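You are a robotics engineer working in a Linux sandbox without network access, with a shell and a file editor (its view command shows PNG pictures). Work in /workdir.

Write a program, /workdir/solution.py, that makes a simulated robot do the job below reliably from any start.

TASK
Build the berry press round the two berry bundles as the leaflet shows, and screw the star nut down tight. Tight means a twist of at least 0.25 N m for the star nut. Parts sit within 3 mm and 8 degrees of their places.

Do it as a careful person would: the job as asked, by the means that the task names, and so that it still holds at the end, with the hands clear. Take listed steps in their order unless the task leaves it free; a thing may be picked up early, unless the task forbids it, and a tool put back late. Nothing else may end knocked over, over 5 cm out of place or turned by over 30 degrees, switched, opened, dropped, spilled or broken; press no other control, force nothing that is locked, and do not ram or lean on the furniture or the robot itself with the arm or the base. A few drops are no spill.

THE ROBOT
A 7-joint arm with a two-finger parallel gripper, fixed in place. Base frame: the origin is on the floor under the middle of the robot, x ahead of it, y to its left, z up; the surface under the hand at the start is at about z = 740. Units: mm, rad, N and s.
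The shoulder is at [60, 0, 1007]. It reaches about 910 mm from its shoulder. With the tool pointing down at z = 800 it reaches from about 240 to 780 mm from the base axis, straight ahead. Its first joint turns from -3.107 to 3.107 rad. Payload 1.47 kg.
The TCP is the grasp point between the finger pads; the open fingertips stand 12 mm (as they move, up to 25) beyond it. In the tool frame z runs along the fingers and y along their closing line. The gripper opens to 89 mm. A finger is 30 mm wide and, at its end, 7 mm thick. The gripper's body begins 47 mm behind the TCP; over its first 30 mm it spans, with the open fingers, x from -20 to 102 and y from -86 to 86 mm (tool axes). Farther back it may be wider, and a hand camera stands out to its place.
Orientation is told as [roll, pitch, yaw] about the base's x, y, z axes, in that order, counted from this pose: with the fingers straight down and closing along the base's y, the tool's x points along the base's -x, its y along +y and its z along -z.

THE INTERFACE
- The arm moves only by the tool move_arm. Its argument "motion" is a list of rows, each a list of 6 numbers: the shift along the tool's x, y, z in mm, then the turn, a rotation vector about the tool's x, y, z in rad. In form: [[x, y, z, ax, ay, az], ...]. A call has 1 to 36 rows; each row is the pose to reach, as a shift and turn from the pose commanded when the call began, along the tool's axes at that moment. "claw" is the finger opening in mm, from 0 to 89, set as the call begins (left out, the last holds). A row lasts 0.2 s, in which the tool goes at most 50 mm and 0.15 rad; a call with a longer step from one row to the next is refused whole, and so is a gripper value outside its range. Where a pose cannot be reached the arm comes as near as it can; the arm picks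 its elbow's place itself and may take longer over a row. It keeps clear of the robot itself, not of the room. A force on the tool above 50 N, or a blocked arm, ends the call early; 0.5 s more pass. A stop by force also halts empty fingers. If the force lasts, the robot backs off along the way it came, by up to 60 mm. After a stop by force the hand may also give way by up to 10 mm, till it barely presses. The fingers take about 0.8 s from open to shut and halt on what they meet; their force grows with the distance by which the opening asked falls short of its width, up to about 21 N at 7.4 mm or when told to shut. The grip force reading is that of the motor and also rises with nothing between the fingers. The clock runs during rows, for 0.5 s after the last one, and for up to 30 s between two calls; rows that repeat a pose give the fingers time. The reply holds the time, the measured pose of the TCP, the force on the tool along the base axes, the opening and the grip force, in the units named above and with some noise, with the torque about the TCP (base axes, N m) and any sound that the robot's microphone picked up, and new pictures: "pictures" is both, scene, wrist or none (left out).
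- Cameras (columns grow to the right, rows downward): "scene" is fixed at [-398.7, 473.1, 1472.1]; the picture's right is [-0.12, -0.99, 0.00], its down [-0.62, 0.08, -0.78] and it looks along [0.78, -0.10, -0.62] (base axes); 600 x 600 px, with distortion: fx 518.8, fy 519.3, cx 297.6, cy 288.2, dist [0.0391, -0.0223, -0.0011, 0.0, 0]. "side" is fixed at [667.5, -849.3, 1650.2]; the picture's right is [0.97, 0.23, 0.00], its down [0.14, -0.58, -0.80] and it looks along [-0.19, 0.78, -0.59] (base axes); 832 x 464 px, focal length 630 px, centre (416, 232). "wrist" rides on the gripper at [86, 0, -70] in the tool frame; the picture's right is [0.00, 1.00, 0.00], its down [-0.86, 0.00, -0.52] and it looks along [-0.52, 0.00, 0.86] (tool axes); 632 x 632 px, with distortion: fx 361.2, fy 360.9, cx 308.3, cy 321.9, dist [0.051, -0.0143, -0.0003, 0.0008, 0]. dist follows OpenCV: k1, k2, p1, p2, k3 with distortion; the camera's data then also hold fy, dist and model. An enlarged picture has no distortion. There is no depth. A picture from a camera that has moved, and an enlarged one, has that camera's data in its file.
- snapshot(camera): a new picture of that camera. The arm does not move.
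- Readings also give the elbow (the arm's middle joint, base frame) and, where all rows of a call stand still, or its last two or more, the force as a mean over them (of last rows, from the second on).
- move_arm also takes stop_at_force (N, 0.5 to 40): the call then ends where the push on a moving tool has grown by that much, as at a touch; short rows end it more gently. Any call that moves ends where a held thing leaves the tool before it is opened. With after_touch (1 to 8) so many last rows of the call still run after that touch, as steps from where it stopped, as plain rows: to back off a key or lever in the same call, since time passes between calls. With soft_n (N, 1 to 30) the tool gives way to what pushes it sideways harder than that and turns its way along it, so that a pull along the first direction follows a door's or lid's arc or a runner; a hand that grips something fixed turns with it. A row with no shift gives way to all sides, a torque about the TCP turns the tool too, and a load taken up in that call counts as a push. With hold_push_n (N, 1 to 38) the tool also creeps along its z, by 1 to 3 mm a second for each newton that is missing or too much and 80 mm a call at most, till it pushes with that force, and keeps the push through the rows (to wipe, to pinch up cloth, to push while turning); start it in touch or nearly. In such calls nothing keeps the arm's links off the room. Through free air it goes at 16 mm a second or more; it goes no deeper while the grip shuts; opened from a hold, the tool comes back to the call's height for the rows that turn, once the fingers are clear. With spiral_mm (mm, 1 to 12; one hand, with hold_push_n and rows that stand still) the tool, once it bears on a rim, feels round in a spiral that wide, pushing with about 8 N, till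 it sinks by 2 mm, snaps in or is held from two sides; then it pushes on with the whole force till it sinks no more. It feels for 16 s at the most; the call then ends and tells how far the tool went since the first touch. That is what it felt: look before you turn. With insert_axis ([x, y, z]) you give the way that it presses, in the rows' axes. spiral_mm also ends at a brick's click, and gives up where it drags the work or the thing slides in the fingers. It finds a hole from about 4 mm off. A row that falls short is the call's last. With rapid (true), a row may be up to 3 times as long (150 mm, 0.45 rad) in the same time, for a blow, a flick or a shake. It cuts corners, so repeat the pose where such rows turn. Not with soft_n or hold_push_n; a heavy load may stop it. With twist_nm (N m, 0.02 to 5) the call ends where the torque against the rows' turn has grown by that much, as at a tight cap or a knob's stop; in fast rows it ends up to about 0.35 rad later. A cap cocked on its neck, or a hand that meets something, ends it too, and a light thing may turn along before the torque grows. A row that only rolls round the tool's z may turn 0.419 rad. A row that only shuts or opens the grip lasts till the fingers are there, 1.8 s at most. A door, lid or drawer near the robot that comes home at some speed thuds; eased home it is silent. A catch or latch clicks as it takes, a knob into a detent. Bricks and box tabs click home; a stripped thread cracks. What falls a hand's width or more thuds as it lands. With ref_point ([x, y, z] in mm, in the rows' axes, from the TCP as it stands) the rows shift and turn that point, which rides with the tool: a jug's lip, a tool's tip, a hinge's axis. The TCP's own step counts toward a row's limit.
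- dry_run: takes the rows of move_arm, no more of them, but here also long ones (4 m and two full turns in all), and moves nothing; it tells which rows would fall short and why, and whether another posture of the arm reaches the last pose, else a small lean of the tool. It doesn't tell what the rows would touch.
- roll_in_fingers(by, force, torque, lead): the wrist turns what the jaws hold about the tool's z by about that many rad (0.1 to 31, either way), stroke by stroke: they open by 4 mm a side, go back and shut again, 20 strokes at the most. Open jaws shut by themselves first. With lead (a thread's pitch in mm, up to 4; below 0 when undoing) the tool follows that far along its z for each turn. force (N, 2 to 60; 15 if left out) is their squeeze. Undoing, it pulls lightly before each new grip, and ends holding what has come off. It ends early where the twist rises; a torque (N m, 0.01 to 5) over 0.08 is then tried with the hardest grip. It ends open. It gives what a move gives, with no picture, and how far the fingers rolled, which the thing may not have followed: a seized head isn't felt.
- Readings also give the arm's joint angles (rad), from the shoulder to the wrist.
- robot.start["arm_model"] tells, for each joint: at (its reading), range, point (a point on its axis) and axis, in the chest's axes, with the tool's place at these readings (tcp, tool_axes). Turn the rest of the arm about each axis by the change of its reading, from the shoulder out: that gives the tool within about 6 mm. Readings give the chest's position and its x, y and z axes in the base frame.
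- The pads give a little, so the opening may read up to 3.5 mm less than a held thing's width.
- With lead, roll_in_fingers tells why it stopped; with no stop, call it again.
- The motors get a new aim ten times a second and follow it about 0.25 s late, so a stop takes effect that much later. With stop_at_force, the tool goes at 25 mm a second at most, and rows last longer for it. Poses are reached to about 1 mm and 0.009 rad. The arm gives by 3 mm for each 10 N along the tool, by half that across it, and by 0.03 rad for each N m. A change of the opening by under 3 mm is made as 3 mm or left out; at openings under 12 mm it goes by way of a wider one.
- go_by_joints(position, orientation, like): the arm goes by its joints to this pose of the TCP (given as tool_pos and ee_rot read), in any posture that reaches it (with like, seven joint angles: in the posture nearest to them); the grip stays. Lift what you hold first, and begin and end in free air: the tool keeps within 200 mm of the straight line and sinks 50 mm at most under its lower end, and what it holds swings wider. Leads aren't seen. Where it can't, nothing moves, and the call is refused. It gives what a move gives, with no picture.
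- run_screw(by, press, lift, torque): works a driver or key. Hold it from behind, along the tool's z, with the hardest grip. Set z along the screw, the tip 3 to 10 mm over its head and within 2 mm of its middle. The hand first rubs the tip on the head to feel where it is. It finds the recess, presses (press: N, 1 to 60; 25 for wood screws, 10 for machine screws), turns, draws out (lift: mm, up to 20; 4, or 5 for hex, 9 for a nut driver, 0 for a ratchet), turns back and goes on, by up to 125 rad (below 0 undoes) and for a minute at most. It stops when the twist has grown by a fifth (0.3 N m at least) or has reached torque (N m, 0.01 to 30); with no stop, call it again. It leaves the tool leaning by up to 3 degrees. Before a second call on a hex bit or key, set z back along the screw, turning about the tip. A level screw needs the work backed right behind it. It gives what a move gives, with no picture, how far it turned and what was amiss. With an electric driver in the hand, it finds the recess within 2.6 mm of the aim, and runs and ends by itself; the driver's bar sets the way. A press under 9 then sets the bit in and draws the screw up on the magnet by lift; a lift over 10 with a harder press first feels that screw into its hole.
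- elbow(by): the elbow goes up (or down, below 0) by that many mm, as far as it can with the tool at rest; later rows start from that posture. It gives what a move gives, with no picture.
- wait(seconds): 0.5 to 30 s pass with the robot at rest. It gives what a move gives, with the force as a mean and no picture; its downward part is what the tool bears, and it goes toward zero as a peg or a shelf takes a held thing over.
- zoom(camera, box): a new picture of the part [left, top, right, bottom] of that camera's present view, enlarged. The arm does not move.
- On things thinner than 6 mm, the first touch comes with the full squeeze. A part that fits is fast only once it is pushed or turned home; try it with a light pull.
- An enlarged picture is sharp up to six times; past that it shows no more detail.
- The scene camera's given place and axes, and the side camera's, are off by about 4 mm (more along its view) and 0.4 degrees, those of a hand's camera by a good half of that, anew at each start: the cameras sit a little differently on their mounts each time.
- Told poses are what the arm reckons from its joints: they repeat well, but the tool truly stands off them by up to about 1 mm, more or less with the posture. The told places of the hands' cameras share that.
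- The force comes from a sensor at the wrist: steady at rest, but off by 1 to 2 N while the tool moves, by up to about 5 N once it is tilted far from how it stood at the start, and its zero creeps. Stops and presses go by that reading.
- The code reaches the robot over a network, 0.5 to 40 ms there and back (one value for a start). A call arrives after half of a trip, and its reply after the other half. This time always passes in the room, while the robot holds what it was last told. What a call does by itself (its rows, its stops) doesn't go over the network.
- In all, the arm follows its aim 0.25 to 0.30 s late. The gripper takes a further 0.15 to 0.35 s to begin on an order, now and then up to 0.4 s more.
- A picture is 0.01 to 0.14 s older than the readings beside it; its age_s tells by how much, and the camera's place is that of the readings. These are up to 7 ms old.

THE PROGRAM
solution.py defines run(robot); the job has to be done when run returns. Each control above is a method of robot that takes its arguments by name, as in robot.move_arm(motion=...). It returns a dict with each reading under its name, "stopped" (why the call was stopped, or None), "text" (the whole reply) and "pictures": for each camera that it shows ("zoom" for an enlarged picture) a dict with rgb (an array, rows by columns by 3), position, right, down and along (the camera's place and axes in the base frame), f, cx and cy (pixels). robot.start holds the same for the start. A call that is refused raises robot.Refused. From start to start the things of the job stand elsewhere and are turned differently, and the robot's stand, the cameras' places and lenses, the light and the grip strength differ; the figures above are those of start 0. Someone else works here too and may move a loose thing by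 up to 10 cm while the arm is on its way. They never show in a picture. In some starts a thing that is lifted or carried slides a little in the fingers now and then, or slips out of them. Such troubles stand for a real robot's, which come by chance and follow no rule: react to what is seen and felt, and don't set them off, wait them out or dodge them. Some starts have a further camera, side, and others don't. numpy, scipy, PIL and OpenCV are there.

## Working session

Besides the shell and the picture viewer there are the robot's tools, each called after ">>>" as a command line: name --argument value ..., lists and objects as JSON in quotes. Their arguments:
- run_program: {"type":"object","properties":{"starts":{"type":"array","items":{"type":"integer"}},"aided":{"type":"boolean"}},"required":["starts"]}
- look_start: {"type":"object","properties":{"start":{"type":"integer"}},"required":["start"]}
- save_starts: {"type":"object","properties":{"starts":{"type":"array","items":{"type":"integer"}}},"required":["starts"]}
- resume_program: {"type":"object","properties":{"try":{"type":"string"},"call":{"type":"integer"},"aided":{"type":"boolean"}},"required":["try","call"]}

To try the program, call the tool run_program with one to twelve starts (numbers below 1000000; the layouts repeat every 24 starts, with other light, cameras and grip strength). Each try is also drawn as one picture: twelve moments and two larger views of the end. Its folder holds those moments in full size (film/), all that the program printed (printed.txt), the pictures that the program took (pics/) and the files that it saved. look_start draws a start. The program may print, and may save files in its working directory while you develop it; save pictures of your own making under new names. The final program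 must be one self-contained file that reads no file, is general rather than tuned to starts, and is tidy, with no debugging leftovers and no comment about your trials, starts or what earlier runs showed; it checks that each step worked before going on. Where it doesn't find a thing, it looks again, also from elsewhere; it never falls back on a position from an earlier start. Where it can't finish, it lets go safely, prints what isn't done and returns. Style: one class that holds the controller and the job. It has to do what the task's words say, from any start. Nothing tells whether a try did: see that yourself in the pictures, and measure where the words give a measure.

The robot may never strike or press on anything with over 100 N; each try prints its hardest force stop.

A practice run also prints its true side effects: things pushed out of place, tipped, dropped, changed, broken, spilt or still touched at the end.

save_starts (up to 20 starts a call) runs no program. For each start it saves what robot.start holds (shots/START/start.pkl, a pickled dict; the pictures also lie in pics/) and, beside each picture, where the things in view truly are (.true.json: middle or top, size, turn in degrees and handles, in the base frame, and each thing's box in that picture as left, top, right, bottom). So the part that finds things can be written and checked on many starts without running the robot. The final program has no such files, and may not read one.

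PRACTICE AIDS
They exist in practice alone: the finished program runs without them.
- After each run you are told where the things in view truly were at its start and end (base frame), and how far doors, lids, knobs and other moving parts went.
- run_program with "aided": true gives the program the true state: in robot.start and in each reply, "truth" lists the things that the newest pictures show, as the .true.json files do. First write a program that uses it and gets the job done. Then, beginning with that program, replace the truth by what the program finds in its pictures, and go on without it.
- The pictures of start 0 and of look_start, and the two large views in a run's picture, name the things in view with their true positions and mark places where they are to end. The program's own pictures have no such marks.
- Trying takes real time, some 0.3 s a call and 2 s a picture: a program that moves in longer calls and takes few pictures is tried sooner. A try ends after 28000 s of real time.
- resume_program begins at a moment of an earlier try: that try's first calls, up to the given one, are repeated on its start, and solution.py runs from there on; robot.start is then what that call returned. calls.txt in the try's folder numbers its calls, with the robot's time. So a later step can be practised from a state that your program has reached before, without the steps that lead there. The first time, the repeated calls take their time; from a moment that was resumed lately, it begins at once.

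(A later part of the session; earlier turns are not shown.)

>>> run_program --starts '[240,241,242,243,244,245,246,247,248,249,255,257]' --aided true

```text
start 240: the program ran to its end; ended at 1602 s after 739 calls; force stops 0; side effects: none; picture: runs/036_start240/film.png
truly, at the start (base frame, mm): berry bundle middle [391.0, 761.0, 776.0], turned 166.0 degrees; berry bundle middle [95.0, 619.0, 776.0], turned -177.0 degrees; oak stave middle [129.0, 537.0, 798.0], turned -61.0 degrees; oak stave middle [151.0, 499.0, 798.0], turned -61.0 degrees; oak stave middle [172.0, 460.0, 798.0], turned -61.0 degrees; oak stave middle [193.0, 421.0, 798.0], turned -61.0 degrees; oak stave middle [214.0, 383.0, 798.0], turned -61.0 degrees; oak stave middle [491.0, 196.0, 798.0], turned -49.0 degrees; oak stave middle [519.0, 162.0, 798.0], turned -49.0 degrees; oak stave middle [548.0, 129.0, 798.0], turned -49.0 degrees; oak stave middle [577.0, 96.0, 798.0], turned -49.0 degrees; oak stave middle [606.0, 63.0, 798.0], turned -49.0 degrees; black hoop middle [412.0, 558.0, 747.0], turned -41.0 degrees; rimmed top hoop middle [734.0, 162.0, 748.0], turned 175.0 degrees; pressing plate middle [710.0, -74.0, 760.0], turned 98.0 degrees; pressing block middle [372.0, 250.0, 751.0], turned 55.0 degrees
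truly, at the end (base frame, mm): berry bundle middle [463.0, 357.0, 798.0], turned -45.0 degrees; berry bundle middle [428.0, 391.0, 798.0], turned 135.0 degrees; oak stave middle [497.0, 367.0, 812.0], turned 171.0 degrees; oak stave middle [454.0, 323.0, 812.0], turned -80.0 degrees; oak stave middle [394.0, 382.0, 812.0], turned 171.0 degrees; oak stave middle [437.0, 426.0, 812.0], turned -81.0 degrees; oak stave middle [469.0, 421.0, 812.0], turned -117.0 degrees; oak stave middle [409.0, 411.0, 812.0], turned 136.0 degrees; oak stave middle [399.0, 351.0, 812.0], turned 27.0 degrees; oak stave middle [422.0, 328.0, 812.0], turned 63.0 degrees; oak stave middle [482.0, 337.0, 812.0], turned -45.0 degrees; oak stave middle [492.0, 398.0, 812.0], turned 27.0 degrees; black hoop middle [445.0, 374.0, 787.0], turned -45.0 degrees; rimmed top hoop middle [446.0, 374.0, 857.0], turned 134.0 degrees; pressing plate middle [445.0, 374.0, 854.0], turned 138.0 degrees; pressing block middle [445.0, 375.0, 885.0], turned 136.0 degrees
DONE

start 241: the program ran to its end; ended at 1338 s after 621 calls; force stops 0; side effects: none; picture: runs/036_start241/film.png
truly, at the start (base frame, mm): berry bundle middle [351.0, 388.0, 776.0], turned -70.0 degrees; berry bundle middle [133.0, 670.0, 776.0], turned -39.0 degrees; oak stave middle [161.0, 546.0, 798.0], turned -30.0 degrees; oak stave middle [199.0, 524.0, 798.0], turned -30.0 degrees; oak stave middle [237.0, 502.0, 798.0], turned -30.0 degrees; oak stave middle [276.0, 480.0, 798.0], turned -30.0 degrees; oak stave middle [314.0, 458.0, 798.0], turned -30.0 degrees; oak stave middle [565.0, 110.0, 798.0], turned -52.0 degrees; oak stave middle [592.0, 75.0, 798.0], turned -52.0 degrees; oak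 stave middle [619.0, 40.0, 798.0], turned -52.0 degrees; oak stave middle [646.0, 5.0, 798.0], turned -52.0 degrees; oak stave middle [672.0, -30.0, 798.0], turned -52.0 degrees; black hoop middle [344.0, 708.0, 747.0], turned -63.0 degrees; rimmed top hoop middle [704.0, 268.0, 748.0], turned 103.0 degrees; pressing plate middle [835.0, 111.0, 760.0], turned -65.0 degrees; pressing block middle [385.0, 263.0, 751.0], turned -131.0 degrees
truly, at the end (base frame, mm): berry bundle middle [499.0, 392.0, 798.0], turned 135.0 degrees; berry bundle middle [533.0, 358.0, 798.0], turned -45.0 degrees; oak stave middle [524.0, 323.0, 812.0], turned -81.0 degrees; oak stave middle [493.0, 328.0, 812.0], turned -117.0 degrees; oak stave middle [465.0, 383.0, 812.0], turned -9.0 degrees; oak stave middle [479.0, 411.0, 812.0], turned -45.0 degrees; oak stave middle [508.0, 426.0, 812.0], turned -81.0 degrees; oak stave middle [539.0, 421.0, 812.0], turned 64.0 degrees; oak stave middle [470.0, 351.0, 812.0], turned 27.0 degrees; oak stave middle [553.0, 337.0, 812.0], turned -46.0 degrees; oak stave middle [567.0, 366.0, 812.0], turned -9.0 degrees; oak stave middle [563.0, 398.0, 812.0], turned 28.0 degrees; black hoop middle [516.0, 376.0, 787.0], turned -45.0 degrees; rimmed top hoop middle [517.0, 374.0, 857.0], turned 135.0 degrees; pressing plate middle [517.0, 375.0, 854.0], turned -21.0 degrees; pressing block middle [516.0, 374.0, 885.0], turned -46.0 degrees
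DONE

start 242: the program ran to its end; ended at 1467 s after 651 calls; force stops 0; side effects: none; picture: runs/036_start242/film.png
truly, at the start (base frame, mm): berry bundle middle [408.0, 277.0, 776.0], turned -170.0 degrees; berry bundle middle [335.0, 370.0, 776.0], turned 57.0 degrees; oak stave middle [152.0, 540.0, 798.0], turned -54.0 degrees; oak stave middle [178.0, 504.0, 798.0], turned -54.0 degrees; oak stave middle [204.0, 469.0, 798.0], turned -54.0 degrees; oak stave middle [230.0, 433.0, 798.0], turned -54.0 degrees; oak stave middle [256.0, 397.0, 798.0], turned -54.0 degrees; oak stave middle [563.0, 121.0, 798.0], turned -71.0 degrees; oak stave middle [577.0, 80.0, 798.0], turned -71.0 degrees; oak stave middle [592.0, 38.0, 798.0], turned -71.0 degrees; oak stave middle [606.0, -3.0, 798.0], turned -71.0 degrees; oak stave middle [620.0, -45.0, 798.0], turned -71.0 degrees; black hoop middle [431.0, 477.0, 747.0], turned 35.0 degrees; rimmed top hoop middle [736.0, 214.0, 748.0], turned 43.0 degrees; pressing plate middle [868.0, 128.0, 760.0], turned 79.0 degrees; pressing block middle [464.0, 170.0, 751.0], turned 95.0 degrees
truly, at the end (base frame, mm): berry bundle middle [500.0, 321.0, 798.0], turned 135.0 degrees; berry bundle middle [534.0, 286.0, 798.0], turned -45.0 degrees; oak stave middle [567.0, 296.0, 812.0], turned 171.0 degrees; oak stave middle [470.0, 280.0, 812.0], turned -152.0 degrees; oak stave middle [479.0, 341.0, 812.0], turned 135.0 degrees; oak stave middle [508.0, 355.0, 812.0], turned -82.0 degrees; oak stave middle [540.0, 351.0, 812.0], turned -117.0 degrees; oak stave middle [465.0, 312.0, 812.0], turned -9.0 degrees; oak stave middle [493.0, 257.0, 812.0], turned -117.0 degrees; oak stave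 middle [524.0, 253.0, 812.0], turned -80.0 degrees; oak stave middle [553.0, 267.0, 812.0], turned -45.0 degrees; oak stave middle [562.0, 328.0, 812.0], turned 28.0 degrees; black hoop middle [517.0, 305.0, 787.0], turned -45.0 degrees; rimmed top hoop middle [517.0, 304.0, 857.0], turned 135.0 degrees; pressing plate middle [516.0, 304.0, 854.0], turned 86.0 degrees; pressing block middle [515.0, 304.0, 885.0], turned 135.0 degrees
DONE

start 243: the program ran to its end; ended at 1437 s after 640 calls; force stops 0; side effects: none; picture: runs/036_start243/film.png
truly, at the start (base frame, mm): berry bundle middle [186.0, 579.0, 776.0], turned -123.0 degrees; berry bundle middle [523.0, 421.0, 776.0], turned 62.0 degrees; oak stave middle [232.0, 364.0, 798.0], turned -43.0 degrees; oak stave middle [264.0, 334.0, 798.0], turned -43.0 degrees; oak stave middle [296.0, 304.0, 798.0], turned -43.0 degrees; oak stave middle [329.0, 274.0, 798.0], turned -43.0 degrees; oak stave middle [361.0, 244.0, 798.0], turned -43.0 degrees; oak stave middle [578.0, 102.0, 798.0], turned -45.0 degrees; oak stave middle [609.0, 71.0, 798.0], turned -45.0 degrees; oak stave middle [640.0, 39.0, 798.0], turned -45.0 degrees; oak stave middle [671.0, 8.0, 798.0], turned -45.0 degrees; oak stave middle [701.0, -23.0, 798.0], turned -45.0 degrees; black hoop middle [358.0, 503.0, 747.0], turned -25.0 degrees; rimmed top hoop middle [707.0, 200.0, 748.0], turned -118.0 degrees; pressing plate middle [849.0, 125.0, 760.0], turned 50.0 degrees; pressing block middle [165.0, 485.0, 751.0], turned -150.0 degrees
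truly, at the end (base frame, mm): berry bundle middle [500.0, 321.0, 798.0], turned 135.0 degrees; berry bundle middle [534.0, 286.0, 798.0], turned -46.0 degrees; oak stave middle [470.0, 281.0, 812.0], turned -153.0 degrees; oak stave middle [465.0, 312.0, 812.0], turned -9.0 degrees; oak stave middle [508.0, 355.0, 812.0], turned -80.0 degrees; oak stave middle [540.0, 350.0, 812.0], turned -117.0 degrees; oak stave middle [480.0, 340.0, 812.0], turned -44.0 degrees; oak stave middle [493.0, 259.0, 812.0], turned 63.0 degrees; oak stave middle [525.0, 252.0, 812.0], turned 99.0 degrees; oak stave middle [552.0, 267.0, 812.0], turned -46.0 degrees; oak stave middle [567.0, 296.0, 812.0], turned -9.0 degrees; oak stave middle [562.0, 327.0, 812.0], turned 27.0 degrees; black hoop middle [516.0, 304.0, 787.0], turned -45.0 degrees; rimmed top hoop middle [518.0, 302.0, 857.0], turned -44.0 degrees; pressing plate middle [517.0, 304.0, 854.0], turned 61.0 degrees; pressing block middle [517.0, 304.0, 885.0], turned 134.0 degrees
DONE

start 244: the program ran to its end; ended at 1705 s after 771 calls; force stops 0; side effects: none; picture: runs/036_start244/film.png
truly, at the start (base frame, mm): berry bundle middle [122.0, 731.0, 776.0], turned 65.0 degrees; berry bundle middle [95.0, 450.0, 776.0], turned -148.0 degrees; oak stave middle [160.0, 483.0, 798.0], turned -37.0 degrees; oak stave middle [195.0, 457.0, 798.0], turned -37.0 degrees; oak stave middle [231.0, 431.0, 798.0], turned -37.0 degrees; oak stave middle [266.0, 405.0, 798.0], turned -37.0 degrees; oak stave middle [302.0, 379.0, 798.0], turned -37.0 degrees; oak stave middle [472.0, 132.0, 798.0], turned -40.0 degrees; oak stave middle [506.0, 104.0, 798.0], turned -40.0 degrees; oak stave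 middle [540.0, 76.0, 798.0], turned -40.0 degrees; oak stave middle [574.0, 48.0, 798.0], turned -40.0 degrees; oak stave middle [608.0, 20.0, 798.0], turned -40.0 degrees; black hoop middle [283.0, 614.0, 747.0], turned 72.0 degrees; rimmed top hoop middle [635.0, 235.0, 748.0], turned 62.0 degrees; pressing plate middle [776.0, 69.0, 760.0], turned 167.0 degrees; pressing block middle [183.0, 342.0, 751.0], turned -169.0 degrees
truly, at the end (base frame, mm): berry bundle middle [462.0, 358.0, 798.0], turned -46.0 degrees; berry bundle middle [430.0, 392.0, 798.0], turned 134.0 degrees; oak stave middle [483.0, 338.0, 812.0], turned -45.0 degrees; oak stave middle [422.0, 328.0, 812.0], turned -116.0 degrees; oak stave middle [399.0, 351.0, 812.0], turned -155.0 degrees; oak stave middle [409.0, 411.0, 812.0], turned -45.0 degrees; oak stave middle [437.0, 426.0, 812.0], turned -81.0 degrees; oak stave middle [469.0, 421.0, 812.0], turned -117.0 degrees; oak stave middle [395.0, 383.0, 812.0], turned -9.0 degrees; oak stave middle [454.0, 324.0, 812.0], turned 99.0 degrees; oak stave middle [497.0, 367.0, 812.0], turned -9.0 degrees; oak stave middle [492.0, 398.0, 812.0], turned 28.0 degrees; black hoop middle [446.0, 375.0, 787.0], turned 135.0 degrees; rimmed top hoop middle [445.0, 376.0, 857.0], turned 134.0 degrees; pressing plate middle [446.0, 375.0, 854.0], turned -148.0 degrees; pressing block middle [445.0, 374.0, 885.0], turned 135.0 degrees
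DONE

start 245: the program ran to its end; ended at 2214 s after 945 calls; force stops 0; side effects: none; picture: runs/036_start245/film.png
truly, at the start (base frame, mm): berry bundle middle [574.0, 412.0, 776.0], turned 115.0 degrees; berry bundle middle [204.0, 505.0, 776.0], turned 178.0 degrees; oak stave middle [309.0, 413.0, 798.0], turned -39.0 degrees; oak stave middle [343.0, 385.0, 798.0], turned -39.0 degrees; oak stave middle [377.0, 357.0, 798.0], turned -39.0 degrees; oak stave middle [412.0, 330.0, 798.0], turned -39.0 degrees; oak stave middle [446.0, 302.0, 798.0], turned -39.0 degrees; oak stave middle [742.0, 33.0, 798.0], turned -65.0 degrees; oak stave middle [761.0, -7.0, 798.0], turned -65.0 degrees; oak stave middle [780.0, -47.0, 798.0], turned -65.0 degrees; oak stave middle [798.0, -87.0, 798.0], turned -65.0 degrees; oak stave middle [817.0, -126.0, 798.0], turned -65.0 degrees; black hoop middle [385.0, 622.0, 747.0], turned -129.0 degrees; rimmed top hoop middle [885.0, 97.0, 748.0], turned 54.0 degrees; pressing plate middle [718.0, 157.0, 760.0], turned 138.0 degrees; pressing block middle [536.0, 356.0, 751.0], turned 136.0 degrees
truly, at the end (base frame, mm): berry bundle middle [639.0, 252.0, 798.0], turned -45.0 degrees; berry bundle middle [606.0, 285.0, 798.0], turned 134.0 degrees; oak stave middle [599.0, 222.0, 812.0], turned 64.0 degrees; oak stave middle [646.0, 314.0, 812.0], turned -117.0 degrees; oak stave middle [614.0, 320.0, 812.0], turned 99.0 degrees; oak stave middle [585.0, 305.0, 812.0], turned -45.0 degrees; oak stave middle [571.0, 277.0, 812.0], turned -10.0 degrees; oak stave middle [576.0, 245.0, 812.0], turned 27.0 degrees; oak stave middle [630.0, 217.0, 812.0], turned -82.0 degrees; oak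 stave middle [659.0, 232.0, 812.0], turned -46.0 degrees; oak stave middle [674.0, 261.0, 812.0], turned -9.0 degrees; oak stave middle [669.0, 292.0, 812.0], turned -153.0 degrees; black hoop middle [623.0, 268.0, 787.0], turned 135.0 degrees; rimmed top hoop middle [623.0, 268.0, 857.0], turned 135.0 degrees; pressing plate middle [623.0, 268.0, 854.0], turned 155.0 degrees; pressing block middle [623.0, 268.0, 885.0], turned 134.0 degrees
DONE

start 246: the program ran to its end; ended at 1428 s after 659 calls; force stops 0; side effects: none; picture: runs/036_start246/film.png
truly, at the start (base frame, mm): berry bundle middle [495.0, 646.0, 776.0], turned -18.0 degrees; berry bundle middle [256.0, 610.0, 776.0], turned -73.0 degrees; oak stave middle [207.0, 521.0, 798.0], turned -63.0 degrees; oak stave middle [227.0, 482.0, 798.0], turned -63.0 degrees; oak stave middle [248.0, 443.0, 798.0], turned -63.0 degrees; oak stave middle [268.0, 404.0, 798.0], turned -63.0 degrees; oak stave middle [288.0, 365.0, 798.0], turned -63.0 degrees; oak stave middle [610.0, 0.0, 798.0], turned -50.0 degrees; oak stave middle [638.0, -34.0, 798.0], turned -50.0 degrees; oak stave middle [666.0, -67.0, 798.0], turned -50.0 degrees; oak stave middle [694.0, -101.0, 798.0], turned -50.0 degrees; oak stave middle [722.0, -135.0, 798.0], turned -50.0 degrees; black hoop middle [476.0, 455.0, 747.0], turned -55.0 degrees; rimmed top hoop middle [688.0, 193.0, 748.0], turned -138.0 degrees; pressing plate middle [762.0, 52.0, 760.0], turned -73.0 degrees; pressing block middle [390.0, 234.0, 751.0], turned -172.0 degrees
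truly, at the end (base frame, mm): berry bundle middle [569.0, 252.0, 798.0], turned -45.0 degrees; berry bundle middle [535.0, 286.0, 798.0], turned 134.0 degrees; oak stave middle [505.0, 245.0, 812.0], turned -152.0 degrees; oak stave middle [500.0, 277.0, 812.0], turned 172.0 degrees; oak stave middle [514.0, 305.0, 812.0], turned -45.0 degrees; oak stave middle [543.0, 320.0, 812.0], turned -81.0 degrees; oak stave middle [575.0, 314.0, 812.0], turned -117.0 degrees; oak stave middle [528.0, 222.0, 812.0], turned 63.0 degrees; oak stave middle [560.0, 217.0, 812.0], turned 99.0 degrees; oak stave middle [588.0, 231.0, 812.0], turned -45.0 degrees; oak stave middle [603.0, 260.0, 812.0], turned -9.0 degrees; oak stave middle [598.0, 292.0, 812.0], turned 27.0 degrees; black hoop middle [551.0, 268.0, 787.0], turned -45.0 degrees; rimmed top hoop middle [551.0, 269.0, 857.0], turned -45.0 degrees; pressing plate middle [552.0, 269.0, 854.0], turned -51.0 degrees; pressing block middle [552.0, 269.0, 885.0], turned 135.0 degrees
DONE

start 247: the program ran to its end; ended at 1225 s after 611 calls; force stops 0; side effects: none; picture: runs/036_start247/film.png
truly, at the start (base frame, mm): berry bundle middle [183.0, 357.0, 776.0], turned -4.0 degrees; berry bundle middle [558.0, 474.0, 776.0], turned 67.0 degrees; oak stave middle [131.0, 536.0, 798.0], turned -36.0 degrees; oak stave middle [167.0, 511.0, 798.0], turned -36.0 degrees; oak stave middle [203.0, 485.0, 798.0], turned -36.0 degrees; oak stave middle [239.0, 459.0, 798.0], turned -36.0 degrees; oak stave middle [274.0, 434.0, 798.0], turned -36.0 degrees; oak stave middle [434.0, 135.0, 798.0], turned -27.0 degrees; oak stave middle [473.0, 115.0, 798.0], turned -27.0 degrees; oak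 stave middle [512.0, 95.0, 798.0], turned -27.0 degrees; oak stave middle [551.0, 75.0, 798.0], turned -27.0 degrees; oak stave middle [590.0, 55.0, 798.0], turned -27.0 degrees; black hoop middle [426.0, 564.0, 747.0], turned 143.0 degrees; rimmed top hoop middle [639.0, 251.0, 748.0], turned -7.0 degrees; pressing plate middle [715.0, 14.0, 760.0], turned -107.0 degrees; pressing block middle [114.0, 441.0, 751.0], turned -67.0 degrees
truly, at the end (base frame, mm): berry bundle middle [464.0, 356.0, 798.0], turned 135.0 degrees; berry bundle middle [498.0, 322.0, 798.0], turned -45.0 degrees; oak stave middle [527.0, 363.0, 812.0], turned -153.0 degrees; oak stave middle [517.0, 302.0, 812.0], turned 134.0 degrees; oak stave middle [489.0, 288.0, 812.0], turned -81.0 degrees; oak stave middle [435.0, 316.0, 812.0], turned -154.0 degrees; oak stave middle [429.0, 347.0, 812.0], turned -9.0 degrees; oak stave middle [504.0, 385.0, 812.0], turned 62.0 degrees; oak stave middle [473.0, 390.0, 812.0], turned -81.0 degrees; oak stave middle [445.0, 376.0, 812.0], turned 135.0 degrees; oak stave middle [457.0, 293.0, 812.0], turned 63.0 degrees; oak stave middle [532.0, 332.0, 812.0], turned -10.0 degrees; black hoop middle [481.0, 339.0, 787.0], turned 135.0 degrees; rimmed top hoop middle [480.0, 338.0, 857.0], turned -45.0 degrees; pressing plate middle [715.0, 14.0, 760.0], turned -107.0 degrees; pressing block middle [114.0, 441.0, 751.0], turned -67.0 degrees
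FAILED RuntimeError('the plate cannot be gripped')

start 248: the program ran to its end; ended at 1417 s after 642 calls; force stops 0; side effects: none; picture: runs/036_start248/film.png
truly, at the start (base frame, mm): berry bundle middle [171.0, 344.0, 776.0], turned 59.0 degrees; berry bundle middle [113.0, 598.0, 776.0], turned -39.0 degrees; oak stave middle [172.0, 463.0, 798.0], turned -48.0 degrees; oak stave middle [201.0, 430.0, 798.0], turned -48.0 degrees; oak stave middle [230.0, 397.0, 798.0], turned -48.0 degrees; oak stave middle [260.0, 365.0, 798.0], turned -48.0 degrees; oak stave middle [289.0, 332.0, 798.0], turned -48.0 degrees; oak stave middle [525.0, 60.0, 798.0], turned -45.0 degrees; oak stave middle [557.0, 29.0, 798.0], turned -45.0 degrees; oak stave middle [588.0, -3.0, 798.0], turned -45.0 degrees; oak stave middle [619.0, -34.0, 798.0], turned -45.0 degrees; oak stave middle [650.0, -65.0, 798.0], turned -45.0 degrees; black hoop middle [428.0, 426.0, 747.0], turned -167.0 degrees; rimmed top hoop middle [730.0, 195.0, 748.0], turned 45.0 degrees; pressing plate middle [862.0, 110.0, 760.0], turned -68.0 degrees; pressing block middle [347.0, 273.0, 751.0], turned -178.0 degrees
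truly, at the end (base frame, mm): berry bundle middle [499.0, 321.0, 798.0], turned 134.0 degrees; berry bundle middle [533.0, 287.0, 798.0], turned -45.0 degrees; oak stave middle [493.0, 257.0, 812.0], turned -117.0 degrees; oak stave middle [465.0, 312.0, 812.0], turned 171.0 degrees; oak stave middle [479.0, 340.0, 812.0], turned -46.0 degrees; oak stave middle [508.0, 355.0, 812.0], turned -81.0 degrees; oak stave middle [540.0, 350.0, 812.0], turned -117.0 degrees; oak stave middle [470.0, 280.0, 812.0], turned 27.0 degrees; oak stave middle [525.0, 253.0, 812.0], turned 99.0 degrees; oak stave middle [552.0, 267.0, 812.0], turned -45.0 degrees; oak stave middle [567.0, 296.0, 812.0], turned -9.0 degrees; oak stave middle [563.0, 328.0, 812.0], turned 27.0 degrees; black hoop middle [516.0, 304.0, 787.0], turned 136.0 degrees; rimmed top hoop middle [517.0, 304.0, 857.0], turned 135.0 degrees; pressing plate middle [516.0, 304.0, 854.0], turned -31.0 degrees; pressing block middle [516.0, 304.0, 885.0], turned -45.0 degrees
DONE

start 249: the program ran to its end; ended at 1386 s after 634 calls; force stops 0; side effects: none; picture: runs/036_start249/film.png
truly, at the start (base frame, mm): berry bundle middle [284.0, 240.0, 776.0], turned -113.0 degrees; berry bundle middle [134.0, 454.0, 776.0], turned -77.0 degrees; oak stave middle [230.0, 430.0, 798.0], turned -51.0 degrees; oak stave middle [258.0, 396.0, 798.0], turned -51.0 degrees; oak stave middle [286.0, 362.0, 798.0], turned -51.0 degrees; oak stave middle [314.0, 328.0, 798.0], turned -51.0 degrees; oak stave middle [342.0, 294.0, 798.0], turned -51.0 degrees; oak stave middle [606.0, 42.0, 798.0], turned -43.0 degrees; oak stave middle [638.0, 12.0, 798.0], turned -43.0 degrees; oak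 stave middle [670.0, -18.0, 798.0], turned -43.0 degrees; oak stave middle [703.0, -48.0, 798.0], turned -43.0 degrees; oak stave middle [735.0, -78.0, 798.0], turned -43.0 degrees; black hoop middle [491.0, 461.0, 747.0], turned 38.0 degrees; rimmed top hoop middle [744.0, 111.0, 748.0], turned 36.0 degrees; pressing plate middle [836.0, -35.0, 760.0], turned -79.0 degrees; pressing block middle [465.0, 151.0, 751.0], turned -11.0 degrees
truly, at the end (base frame, mm): berry bundle middle [569.0, 251.0, 798.0], turned -45.0 degrees; berry bundle middle [534.0, 285.0, 798.0], turned 134.0 degrees; oak stave middle [505.0, 246.0, 812.0], turned -154.0 degrees; oak stave middle [500.0, 277.0, 812.0], turned 171.0 degrees; oak stave middle [515.0, 305.0, 812.0], turned -45.0 degrees; oak stave middle [544.0, 320.0, 812.0], turned -81.0 degrees; oak stave middle [575.0, 315.0, 812.0], turned -117.0 degrees; oak stave middle [528.0, 222.0, 812.0], turned 63.0 degrees; oak stave middle [560.0, 218.0, 812.0], turned 99.0 degrees; oak stave middle [588.0, 232.0, 812.0], turned -45.0 degrees; oak stave middle [603.0, 260.0, 812.0], turned -10.0 degrees; oak stave middle [598.0, 292.0, 812.0], turned 27.0 degrees; black hoop middle [552.0, 269.0, 787.0], turned -45.0 degrees; rimmed top hoop middle [552.0, 269.0, 857.0], turned 135.0 degrees; pressing plate middle [552.0, 269.0, 854.0], turned -61.0 degrees; pressing block middle [552.0, 269.0, 885.0], turned -46.0 degrees
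DONE

start 255: the program ran to its end; ended at 1310 s after 600 calls; force stops 0; side effects: none; picture: runs/036_start255/film.png
truly, at the start (base frame, mm): berry bundle middle [713.0, 18.0, 776.0], turned 59.0 degrees; berry bundle middle [679.0, 367.0, 776.0], turned 1.0 degrees; oak stave middle [486.0, 339.0, 798.0], turned -105.0 degrees; oak stave middle [475.0, 297.0, 798.0], turned -105.0 degrees; oak stave middle [463.0, 254.0, 798.0], turned -105.0 degrees; oak stave middle [452.0, 212.0, 798.0], turned -105.0 degrees; oak stave middle [440.0, 169.0, 798.0], turned -105.0 degrees; oak stave middle [516.0, -247.0, 798.0], turned -91.0 degrees; oak stave middle [515.0, -291.0, 798.0], turned -91.0 degrees; oak stave middle [514.0, -335.0, 798.0], turned -91.0 degrees; oak stave middle [513.0, -379.0, 798.0], turned -91.0 degrees; oak stave middle [512.0, -423.0, 798.0], turned -91.0 degrees; black hoop middle [658.0, 152.0, 747.0], turned -176.0 degrees; rimmed top hoop middle [674.0, -201.0, 748.0], turned -151.0 degrees; pressing plate middle [634.0, -450.0, 760.0], turned -165.0 degrees; pressing block middle [479.0, 65.0, 751.0], turned 119.0 degrees
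truly, at the end (base frame, mm): berry bundle middle [631.0, -26.0, 798.0], turned 90.0 degrees; berry bundle middle [630.0, -74.0, 798.0], turned -91.0 degrees; oak stave middle [600.0, -92.0, 812.0], turned -125.0 degrees; oak stave middle [599.0, -8.0, 812.0], turned 127.0 degrees; oak stave middle [630.0, 2.0, 812.0], turned -90.0 degrees; oak stave middle [661.0, -8.0, 812.0], turned -126.0 degrees; oak stave middle [680.0, -34.0, 812.0], turned -162.0 degrees; oak stave middle [581.0, -34.0, 812.0], turned -18.0 degrees; oak stave middle [581.0, -66.0, 812.0], turned 18.0 degrees; oak stave middle [630.0, -102.0, 812.0], turned -90.0 degrees; oak stave middle [661.0, -92.0, 812.0], turned -54.0 degrees; oak stave middle [679.0, -66.0, 812.0], turned -18.0 degrees; black hoop middle [630.0, -50.0, 787.0], turned 90.0 degrees; rimmed top hoop middle [631.0, -50.0, 857.0], turned -90.0 degrees; pressing plate middle [631.0, -50.0, 854.0], turned -116.0 degrees; pressing block middle [631.0, -49.0, 885.0], turned 89.0 degrees
DONE

start 257: the program ran to its end; ended at 1656 s after 759 calls; force stops 0; side effects: none; picture: runs/036_start257/film.png
truly, at the start (base frame, mm): berry bundle middle [587.0, 522.0, 776.0], turned 91.0 degrees; berry bundle middle [383.0, 670.0, 776.0], turned -39.0 degrees; oak stave middle [228.0, 579.0, 798.0], turned -52.0 degrees; oak stave middle [255.0, 545.0, 798.0], turned -52.0 degrees; oak stave middle [282.0, 510.0, 798.0], turned -52.0 degrees; oak stave middle [309.0, 475.0, 798.0], turned -52.0 degrees; oak stave middle [336.0, 440.0, 798.0], turned -52.0 degrees; oak stave middle [671.0, 141.0, 798.0], turned -73.0 degrees; oak stave middle [684.0, 99.0, 798.0], turned -73.0 degrees; oak stave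 middle [697.0, 57.0, 798.0], turned -73.0 degrees; oak stave middle [710.0, 15.0, 798.0], turned -73.0 degrees; oak stave middle [723.0, -27.0, 798.0], turned -73.0 degrees; black hoop middle [452.0, 549.0, 747.0], turned 50.0 degrees; rimmed top hoop middle [726.0, 249.0, 748.0], turned 139.0 degrees; pressing plate middle [567.0, 191.0, 760.0], turned -179.0 degrees; pressing block middle [475.0, 270.0, 751.0], turned -103.0 degrees
truly, at the end (base frame, mm): berry bundle middle [570.0, 392.0, 798.0], turned 135.0 degrees; berry bundle middle [604.0, 358.0, 798.0], turned -45.0 degrees; oak stave middle [540.0, 351.0, 812.0], turned -154.0 degrees; oak stave middle [536.0, 383.0, 812.0], turned -9.0 degrees; oak stave middle [550.0, 411.0, 812.0], turned -45.0 degrees; oak stave middle [579.0, 426.0, 812.0], turned -80.0 degrees; oak stave middle [610.0, 421.0, 812.0], turned -116.0 degrees; oak stave middle [563.0, 328.0, 812.0], turned -116.0 degrees; oak stave middle [595.0, 323.0, 812.0], turned -80.0 degrees; oak stave middle [624.0, 338.0, 812.0], turned -45.0 degrees; oak stave middle [638.0, 367.0, 812.0], turned -8.0 degrees; oak stave middle [633.0, 398.0, 812.0], turned 27.0 degrees; black hoop middle [588.0, 373.0, 787.0], turned 136.0 degrees; rimmed top hoop middle [587.0, 375.0, 857.0], turned 135.0 degrees; pressing plate middle [587.0, 375.0, 854.0], turned -160.0 degrees; pressing block middle [587.0, 375.0, 885.0], turned -44.0 degrees
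DONE
```

```bash
cd /workdir; cut -c1-200 runs/036_start247/trace.txt | sed -n '/plate cpu/,$p' | head -30; grep -h " found " runs/036_*/trace.txt | cut -c1-170 | awk '{ $1="";$2="";$3=""; print}' | sort | awk '{print}' | grep -v "bundle\|stave" | cut -c1-150
```

```text
== #559 plate cpu 354
#564 t1075 inspect plate quality=0.98 share=0.97 <715 14 739 y-9 t0> | err [-0.35 0.27 -0.56] yaw -82 tilt 0/0
#564 t1075 plan plate plan=[<0 0 45 y180 t0> 34 base 0.50 0.16]
#568 t1091 confirm plate quality=0.94 mean=0.96 | err [-0.29 0.42 -0.20] yaw 67 tilt 0/0
DOUBT ('plate', 0) <715 14 740 y140 t0>
#577 t1105 found plate quality=0.80 share=0.94 <715 15 752 y27 t1> | err [0.02 0.31 -27.73] yaw -46 tilt 0/179
#580 t1114 inspect plate quality=0.30 share=0.46 <714 12 780 y27 t1> | err [-0.77 -2.20 0.18] yaw -46 tilt 0/179
#593 t1136 found plate quality=0.78 share=0.94 <715 14 753 y38 t0> | err [-0.07 0.39 -27.27] yaw -35 tilt 0/180
#593 t1136 plan plate plan=None
#596 t1168 inspect plate quality=0.31 share=0.45 <715 12 780 y46 t0> | err [0.08 -1.86 -0.03] yaw -27 tilt 0/180
#609 t1191 found plate quality=0.84 share=0.94 <715 15 752 y-6 t0> | err [-0.01 0.68 -28.11] yaw -79 tilt 0/180
#609 t1191 plan plate plan=None
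Not finished: the plate cannot be gripped. Still to do: plate, block, nut, tightening the nut.
Traceback (most recent call last):
  File "solution.py", line 1787, in run
    try: main(b); builtins.print('DONE')
         ~~~~^^^
  File "solution.py", line 1805, in main
    try: b.build()
         ~~~~~~~^^
  File "solution.py", line 1682, in build
    self.fit_next(kind)
    ~~~~~~~~~~~~~^^^^^^
  File "solution.py", line 1779, in fit_next
    return super().fit_next(kind)
           ~~~~~~~~~~~~~~~~^^^^^^
  File "solution.py", line 1655, in fit_next
    part.place = self.attempt(part, places)
                 ~~~~~~~~~~~~^^^^^^^^^^^^^^
  File "solution.py", line 1614, in attempt
   black hoop quality=0.75 share=0.72 <452 549 752 y50 t0> | err [0.39 0.17 -1.65] yaw 0 tilt 0/180
```

```bash
cd /workdir && grep -l "found nut.* 757 " runs/036_*/trace.txt; f=$(grep -l "found nut.* 757 " runs/036_*/trace.txt); cut -c1-170 $f | sed -n '/nut cpu/,$p' | grep -v "^#[0-9]* t[0-9]* base\|rolled" | head -60; sed -n '/^MESHES/,/^}/p' src/a_geo.py; sed -n '/^def fit(/,/^def /p' src/b_vis.py
```

```text
runs/036_start244/trace.txt
== #596 nut cpu 389
#600 t1135 inspect nut quality=0.98 share=0.79 <335 311 740 y1 t0>
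#600 t1135 plan nut plan=[<0 0 28 y180 t0> 43 base 0.00 1.29]
#605 t1146 confirm nut quality=0.90 mean=0.93
DOUBT ('nut', 0) <335 311 740 y2 t0>
#614 t1158 found nut quality=0.92 share=0.66 <334 311 757 y1 t1>
#617 t1171 inspect nut quality=0.98 share=0.81 <335 311 758 y1 t1>
#617 t1171 plan nut plan=[<0 14 -11 y-90 t55> 47.80 None 0.00 5.85]
#621 t1204 confirm nut quality=0.77 mean=0.87
#625 t1209 confirm nut quality=0.80 mean=0.85
#626 t1211 gripped nut width=47.80 opening=48.10 force=27.50
#636 t1243 held nut quality=0.96 slid=[-0.5 -0.5 -1.2 | -0.0 1.0 -0.2]
#638 t1247 lowered nut left=[-0.02 -0.44 0.41] force=[0.20 -0.60 -0.10]
#643 t1254 inspect nut quality=0.96 share=0.51 <333 549 762 y-120 t90>
#643 t1254 plan nut plan=[<-0 14 29 y-90 t55> 47.80 None 0.00 6.99]
#646 t1262 confirm nut quality=0.96 mean=0.91
#650 t1267 confirm nut quality=0.96 mean=0.90
#651 t1269 gripped nut width=47.80 opening=48.10 force=27.70
#661 t1300 held nut quality=0.98 slid=[-0.5 1.4 -0.6 | -0.4 0.8 -0.2]
#663 t1305 lowered nut left=[0.04 0.03 0.62] force=[0.30 -0.60 -1.70]
#668 t1311 inspect nut quality=0.96 share=0.72 <326 554 741 y150 t0>
#668 t1311 plan nut plan=[<0 0 28 y180 t0> 43 base 0.00 0.87]
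#672 t1315 confirm nut quality=0.91 mean=0.93
#676 t1320 confirm nut quality=0.94 mean=0.94
#677 t1322 gripped nut width=43 opening=43.30 force=27.80
#682 t1330 held nut quality=0.91 slid=[-0.2 0.3 0.3 | 0.0 0.4 0.1]
#683 t1332 lowered nut left=[0.12 0.28 0.39] force=[0.10 -0.50 -1.40]
#685 t1343 turned nut h=155.92 angle=4.65 moment=[0.03 0.05 -0.02]
#690 t1350 held nut quality=0.96 slid=[0.5 -0.0 -0.2 | 0.2 0.3 -0.1]
#691 t1353 lowered nut left=[0.13 -0.51 0.39] force=[-0.30 -0.60 -0.60]
#696 t1358 inspect nut quality=0.98 share=0.76 <346 554 758 y109 t0>
#696 t1358 plan nut plan=[<0 14 -11 y-90 t55> 47.80 None 0.00 5.63]
#700 t1392 confirm nut quality=0.79 mean=0.87
#704 t1397 confirm nut quality=0.81 mean=0.87
#705 t1399 gripped nut width=47.80 opening=48.10 force=28.10
#715 t1430 held nut quality=0.96 slid=[-1.3 0.2 -1.6 | -0.2 -0.1 0.3]
#717 t1434 lowered nut left=[0.48 0.38 0.71] force=[-0.70 -0.40 0.70]
#722 t1440 inspect nut quality=0.97 share=0.56 <354 550 762 y-120 t90>
#722 t1440 plan nut plan=[<-0 14 29 y-90 t55> 47.80 None 0.00 6.98]
#725 t1448 confirm nut quality=0.95 mean=0.91
#729 t1452 confirm nut quality=0.96 mean=0.93
#730 t1455 gripped nut width=47.80 opening=48.10 force=27.70
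#740 t1488 held nut quality=0.97 slid=[-0.3 0.5 -0.0 | -0.0 0.6 -0.2]
#742 t1492 lowered nut left=[0.09 -0.48 0.04] force=[0.10 -0.60 -1.50]
#747 t1499 inspect nut quality=0.96 share=0.76 <346 553 740 y150 t0>
#747 t1499 plan nut plan=[<0 0 31 y180 t0> 43 base 0.00 1.02]
#751 t1503 confirm nut quality=0.86 mean=0.91
#755 t1508 confirm nut quality=0.96 mean=0.95
#756 t1510 gripped nut width=43 opening=43.30 force=28.00
#761 t1517 held nut quality=0.93 slid=[0.7 -0.0 -0.3 | 0.0 0.4 -0.0]
#762 t1520 lowered nut left=[-0.33 -0.02 -0.33] force=[0.00 -0.40 -1.60]
  #763 STOP move_arm stopped in row 4: the force on the tool changed by as much as was asked; the commanded pose now lies on the row's line, as far along as the tool got 
#764 t1528 turned nut h=164.68 angle=4.65 moment=[0.00 -0.28 -0.02]
  #765 STOP move_arm stopped in row 12: the force on the tool changed by as much as was asked; the commanded pose now lies on the row's line, as far along as the tool got
#765 t1531 pulled nut rise=0.00 force=[2.00 0.70 -1.30]
  #769 STOP roll_in_fingers the twist at the wrist rose to the torque asked for [0.1, -0.4, -0.5]
  #770 STOP roll_in_fingers the twist at the wrist rose to the torque asked for [0.0, -0.4, -0.5]
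MESHES = {
    'base': base_mesh(),
    'leaflet': solid(apply(rolled(np.pi / 2), prism([(0, 0), (145, 0), (145, 263)], [(0, -209), (0, 209)]))),
    'rack': solid(box(-105, 105, -24, 24, 0, 26)),
    'bundle': bundle_mesh(),
    'stave': solid(prism(rectangle(-6, 6, -12, 12), [(2.5, 0), (0, 4), (0, 96), (2.5, 100)])),
    'black hoop': hoop_mesh([(60.5, 0), (63.5, 0), (63.5, 14), (60.5, 14), (60.5, 0)]),
    'top hoop': hoop_mesh([(60.5, 0), (63.5, 0), (63.5, 16), (62.5, 17), (50, 17), (50, 14), (60.5, 14), (60.5, 0)]),
    'plate': solid(lathe([(6.7, 0), (43.5, 0), (43.5, 13.2), (42.7, 14), (17, 14), (17, 39.2), (16.2, 40), (6.7, 40),
                          (6.7, 0)])),
    'block': solid(rounded_box(70, 28, 22), lathe([(6.52, 22), (6.52, 22.02), (6.5, 22.02)], 20)),
    'nut': nut_mesh(),
}
def fit(views, mesh, pose, spread, blockers, frame=None, reaches=(2, 1.2, 0.7, 0.4, 0.3)):
    """Moves a mesh onto the edges in the views, within a spread of shifts and turns in the given frame."""
    frame = pose if frame is None else frame
    spread = np.array(spread, float) + 1e-7
    state = np.zeros(6)
    for reach in reaches:
        pivot = frame @ twist(state * spread)
        shape = moved(mesh, pivot @ inv(frame) @ pose)
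        found = [match_edges(view, shape, np.concatenate([view.hand, blockers]), reach) for view in views]
        points, across, gaps, weights, limits = (np.concatenate(items) for items in zip(*found))
        rows = np.c_[across @ frame[:3, :3], np.cross(points - pivot[:3, 3], across) @ frame[:3, :3]] * spread
        change = np.zeros(6)
        for _ in range(8):
            trust = 4 * weights / (1 + ((rows @ change - gaps) / (reach * limits)) ** 2)
            change = np.linalg.solve((rows.T * trust) @ rows + np.eye(6), (rows.T * trust) @ gaps - state)
        state += change
    hits = np.split(weights * (np.abs(rows @ change - gaps) < limits), np.cumsum([len(item[0]) for item in found])[:-1])
    shares = [share.sum() / (len(share) + 5) for share in hits]
    return Record(pose=frame @ twist(state * spread) @ inv(frame) @ pose, quality=np.mean(shares), latest=shares[-1])


def align(view, mesh, poses, blockers, shifts):
```

```bash
cd /workdir && for d in runs/036_*; do echo $d $(grep -c "found" $d/trace.txt) stops: $(grep -c STOP $d/trace.txt) left: $(grep -c "left the tool" $d/trace.txt) thud: $(grep -c thud $d/trace.txt); done; grep -h " found \(bundle\|stave\)" runs/036_*/trace.txt | cut -c1-150 | awk '{ $1="";$2="";$3=""; print}' | sort | cut -c1-130; grep -h trued runs/036_*/trace.txt | awk '{print $5,$6}' | tr -d 'error=[' | awk '{d=sqrt($1*$1+$2*$2); s+=d; if(d>m)m=d; n++} END {print n, s/n, m}'
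```

```text
runs/036_start240 12 stops: 7 left: 1 thud: 0
runs/036_start241 9 stops: 5 left: 0 thud: 0
runs/036_start242 11 stops: 6 left: 1 thud: 0
runs/036_start243 8 stops: 6 left: 0 thud: 0
runs/036_start244 8 stops: 4 left: 0 thud: 0
runs/036_start245 26 stops: 5 left: 1 thud: 0
runs/036_start246 9 stops: 6 left: 1 thud: 0
runs/036_start247 10 stops: 2 left: 2 thud: 0
runs/036_start248 9 stops: 4 left: 0 thud: 0
runs/036_start249 9 stops: 5 left: 1 thud: 0
runs/036_start255 7 stops: 3 left: 0 thud: 0
runs/036_start257 12 stops: 5 left: 1 thud: 0
   bundle quality=0.88 share=0.70 <576 411 740 y115 t0> | err [1.93 -0.90 0.12] yaw -0 tilt 0/0
   bundle quality=0.88 share=0.73 <185 579 740 y-123 t0> | err [-1.00 -0.24 0.16] yaw -0 tilt 0/0
   bundle quality=0.88 share=0.77 <495 646 812 y-17 t0> | err [-0.07 -0.02 -0.20] yaw 1 tilt 0/180
   bundle quality=0.89 share=0.62 <170 344 740 y59 t0> | err [-0.63 0.06 0.05] yaw -0 tilt 0/0
   bundle quality=0.89 share=0.70 <351 388 739 y-70 t0> | err [-0.02 0.29 -0.52] yaw 0 tilt 0/0
   bundle quality=0.90 share=0.74 <121 729 740 y65 t0> | err [-0.73 -1.55 0.22] yaw 0 tilt 0/0
   bundle quality=0.90 share=0.76 <679 368 740 y1 t0> | err [0.26 1.10 -0.07] yaw 0 tilt 0/0
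   bundle quality=0.91 share=0.78 <383 670 739 y-39 t0> | err [-0.10 -0.39 -0.64] yaw 0 tilt 0/0
   bundle quality=0.92 share=0.69 <408 277 740 y-170 t0> | err [-0.12 -0.14 -0.14] yaw -0 tilt 0/0
   bundle quality=0.92 share=0.72 <284 239 739 y-114 t0> | err [0.11 -0.39 -0.50] yaw -1 tilt 0/0
   bundle quality=0.93 share=0.75 <96 618 813 y-177 t0> | err [0.83 -0.78 0.68] yaw -0 tilt 0/180
   bundle quality=0.93 share=0.80 <558 473 739 y66 t0> | err [-0.21 -0.56 -0.82] yaw -1 tilt 0/0
   bundle quality=0.95 share=0.70 <121 455 740 y-81 t0> | err [-0.58 -0.15 -0.04] yaw -0 tilt 0/0
   stave quality=0.78 share=0.95 <762 -8 849 y115 t0> | err [0.75 -1.52 0.65] yaw 0 tilt 0/180
   stave quality=0.78 share=0.95 <762 -8 849 y115 t0> | err [0.79 -1.43 0.69] yaw 0 tilt 0/180
   stave quality=0.78 share=0.96 <762 -9 750 y115 t0> | err [0.70 -1.34 1.58] yaw 0 tilt 0/0
   stave quality=0.79 share=0.97 <762 -9 749 y-65 t0> | err [0.85 -1.32 1.42] yaw -0 tilt 0/0
   stave quality=0.80 share=0.94 <762 -8 849 y-65 t0> | err [1.00 -1.34 1.33] yaw 0 tilt 0/180
   stave quality=0.80 share=0.95 <762 -8 849 y-65 t0> | err [0.98 -1.17 1.06] yaw -0 tilt 0/180
   stave quality=0.80 share=0.95 <762 -9 749 y115 t0> | err [0.87 -1.30 1.33] yaw 0 tilt 0/0
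   stave quality=0.81 share=0.84 <818 -128 749 y-65 t0> | err [0.47 -1.06 0.94] yaw -0 tilt 0/0
   stave quality=0.81 share=0.96 <472 132 849 y-39 t0> | err [-0.33 0.09 0.77] yaw 1 tilt 0/180
   stave quality=0.82 share=0.93 <762 -8 849 y-65 t0> | err [0.93 -1.41 0.99] yaw 0 tilt 0/180
   stave quality=0.83 share=0.94 <762 -8 849 y-65 t0> | err [0.88 -1.24 1.10] yaw 0 tilt 0/180
   stave quality=0.83 share=0.95 <723 -27 748 y108 t0> | err [-0.29 -0.23 -0.46] yaw 1 tilt 0/0
   stave quality=0.84 share=0.97 <264 334 748 y136 t0> | err [-0.23 -0.34 0.03] yaw -1 tilt 0/0
   stave quality=0.86 share=0.95 <592 75 748 y128 t0> | err [0.27 0.25 -0.22] yaw -0 tilt 0/0
   stave quality=0.87 share=0.96 <697 56 748 y-73 t0> | err [-0.07 -0.55 -0.11] yaw -0 tilt 0/0
   stave quality=0.87 share=0.96 <701 -23 749 y135 t0> | err [-0.47 0.13 0.53] yaw -0 tilt 0/0
   stave quality=0.87 share=0.96 <762 -8 848 y-65 t0> | err [0.99 -1.33 0.29] yaw 0 tilt 0/180
   stave quality=0.87 share=0.98 <265 404 747 y-38 t0> | err [-0.57 -1.14 -0.65] yaw -1 tilt 0/0
   stave quality=0.88 share=0.93 <167 510 747 y-36 t0> | err [-0.37 -0.80 -0.63] yaw 0 tilt 0/0
   stave quality=0.88 share=0.96 <203 485 748 y-36 t0> | err [-0.34 -0.05 -0.11] yaw 0 tilt 0/0
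   stave quality=0.88 share=0.97 <762 -8 749 y115 t0> | err [0.75 -1.35 0.66] yaw 0 tilt 0/0
   stave quality=0.88 share=0.98 <214 383 848 y-61 t0> | err [0.22 -0.44 0.17] yaw -0 tilt 0/180
   stave quality=0.88 share=0.99 <619 40 748 y128 t0> | err [0.02 0.53 0.00] yaw -0 tilt 0/0
   stave quality=0.89 share=0.95 <762 -9 749 y115 t0> | err [1.08 -1.55 0.70] yaw 0 tilt 0/0
   stave quality=0.89 share=0.97 <762 -8 748 y115 t0> | err [0.74 -1.44 0.30] yaw 0 tilt 0/0
   stave quality=0.89 share=0.99 <248 443 748 y-63 t0> | err [-0.26 0.14 0.21] yaw 0 tilt 0/0
   stave quality=0.90 share=0.96 <523 500 740 y165 t0> | err [1.44 -1.32 0.28] yaw 0 tilt 0/0
   stave quality=0.90 share=0.97 <256 398 748 y-54 t0> | err [-0.08 0.79 -0.41] yaw 0 tilt 0/0
   stave quality=0.90 share=0.99 <519 162 748 y131 t0> | err [0.47 0.20 0.10] yaw 0 tilt 0/0
   stave quality=0.91 share=0.98 <230 433 748 y126 t0> | err [0.35 0.23 -0.25] yaw 0 tilt 0/0
   stave quality=0.91 share=0.98 <268 404 748 y118 t0> | err [-0.18 -0.24 -0.05] yaw 1 tilt 0/0
   stave quality=0.91 share=0.98 <515 -335 748 y89 t0> | err [1.01 0.44 0.49] yaw -0 tilt 0/0
   stave quality=0.91 share=0.99 <260 364 748 y132 t0> | err [-0.30 -0.53 -0.18] yaw -0 tilt 0/0
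   stave quality=0.91 share=0.99 <743 32 749 y115 t0> | err [1.18 -1.00 0.69] yaw -0 tilt 0/0
   stave quality=0.92 share=0.95 <588 -3 748 y135 t0> | err [-0.40 0.30 -0.39] yaw -0 tilt 0/0
   stave quality=0.92 share=0.97 <213 383 748 y119 t0> | err [0.38 -0.41 -0.06] yaw -0 tilt 0/0
   stave quality=0.92 share=0.98 <178 505 748 y-54 t0> | err [0.21 0.47 -0.22] yaw 0 tilt 0/0
   stave quality=0.93 share=0.97 <286 361 748 y130 t0> | err [-0.22 -0.80 0.22] yaw 1 tilt 0/0
   stave quality=0.94 share=0.98 <230 430 748 y-50 t0> | err [-0.01 -0.43 -0.21] yaw 1 tilt 0/0
   stave quality=0.94 share=0.98 <523 500 741 y165 t0> | err [1.64 -0.85 0.56] yaw -0 tilt 0/0
123 1.03892 3.63034
```

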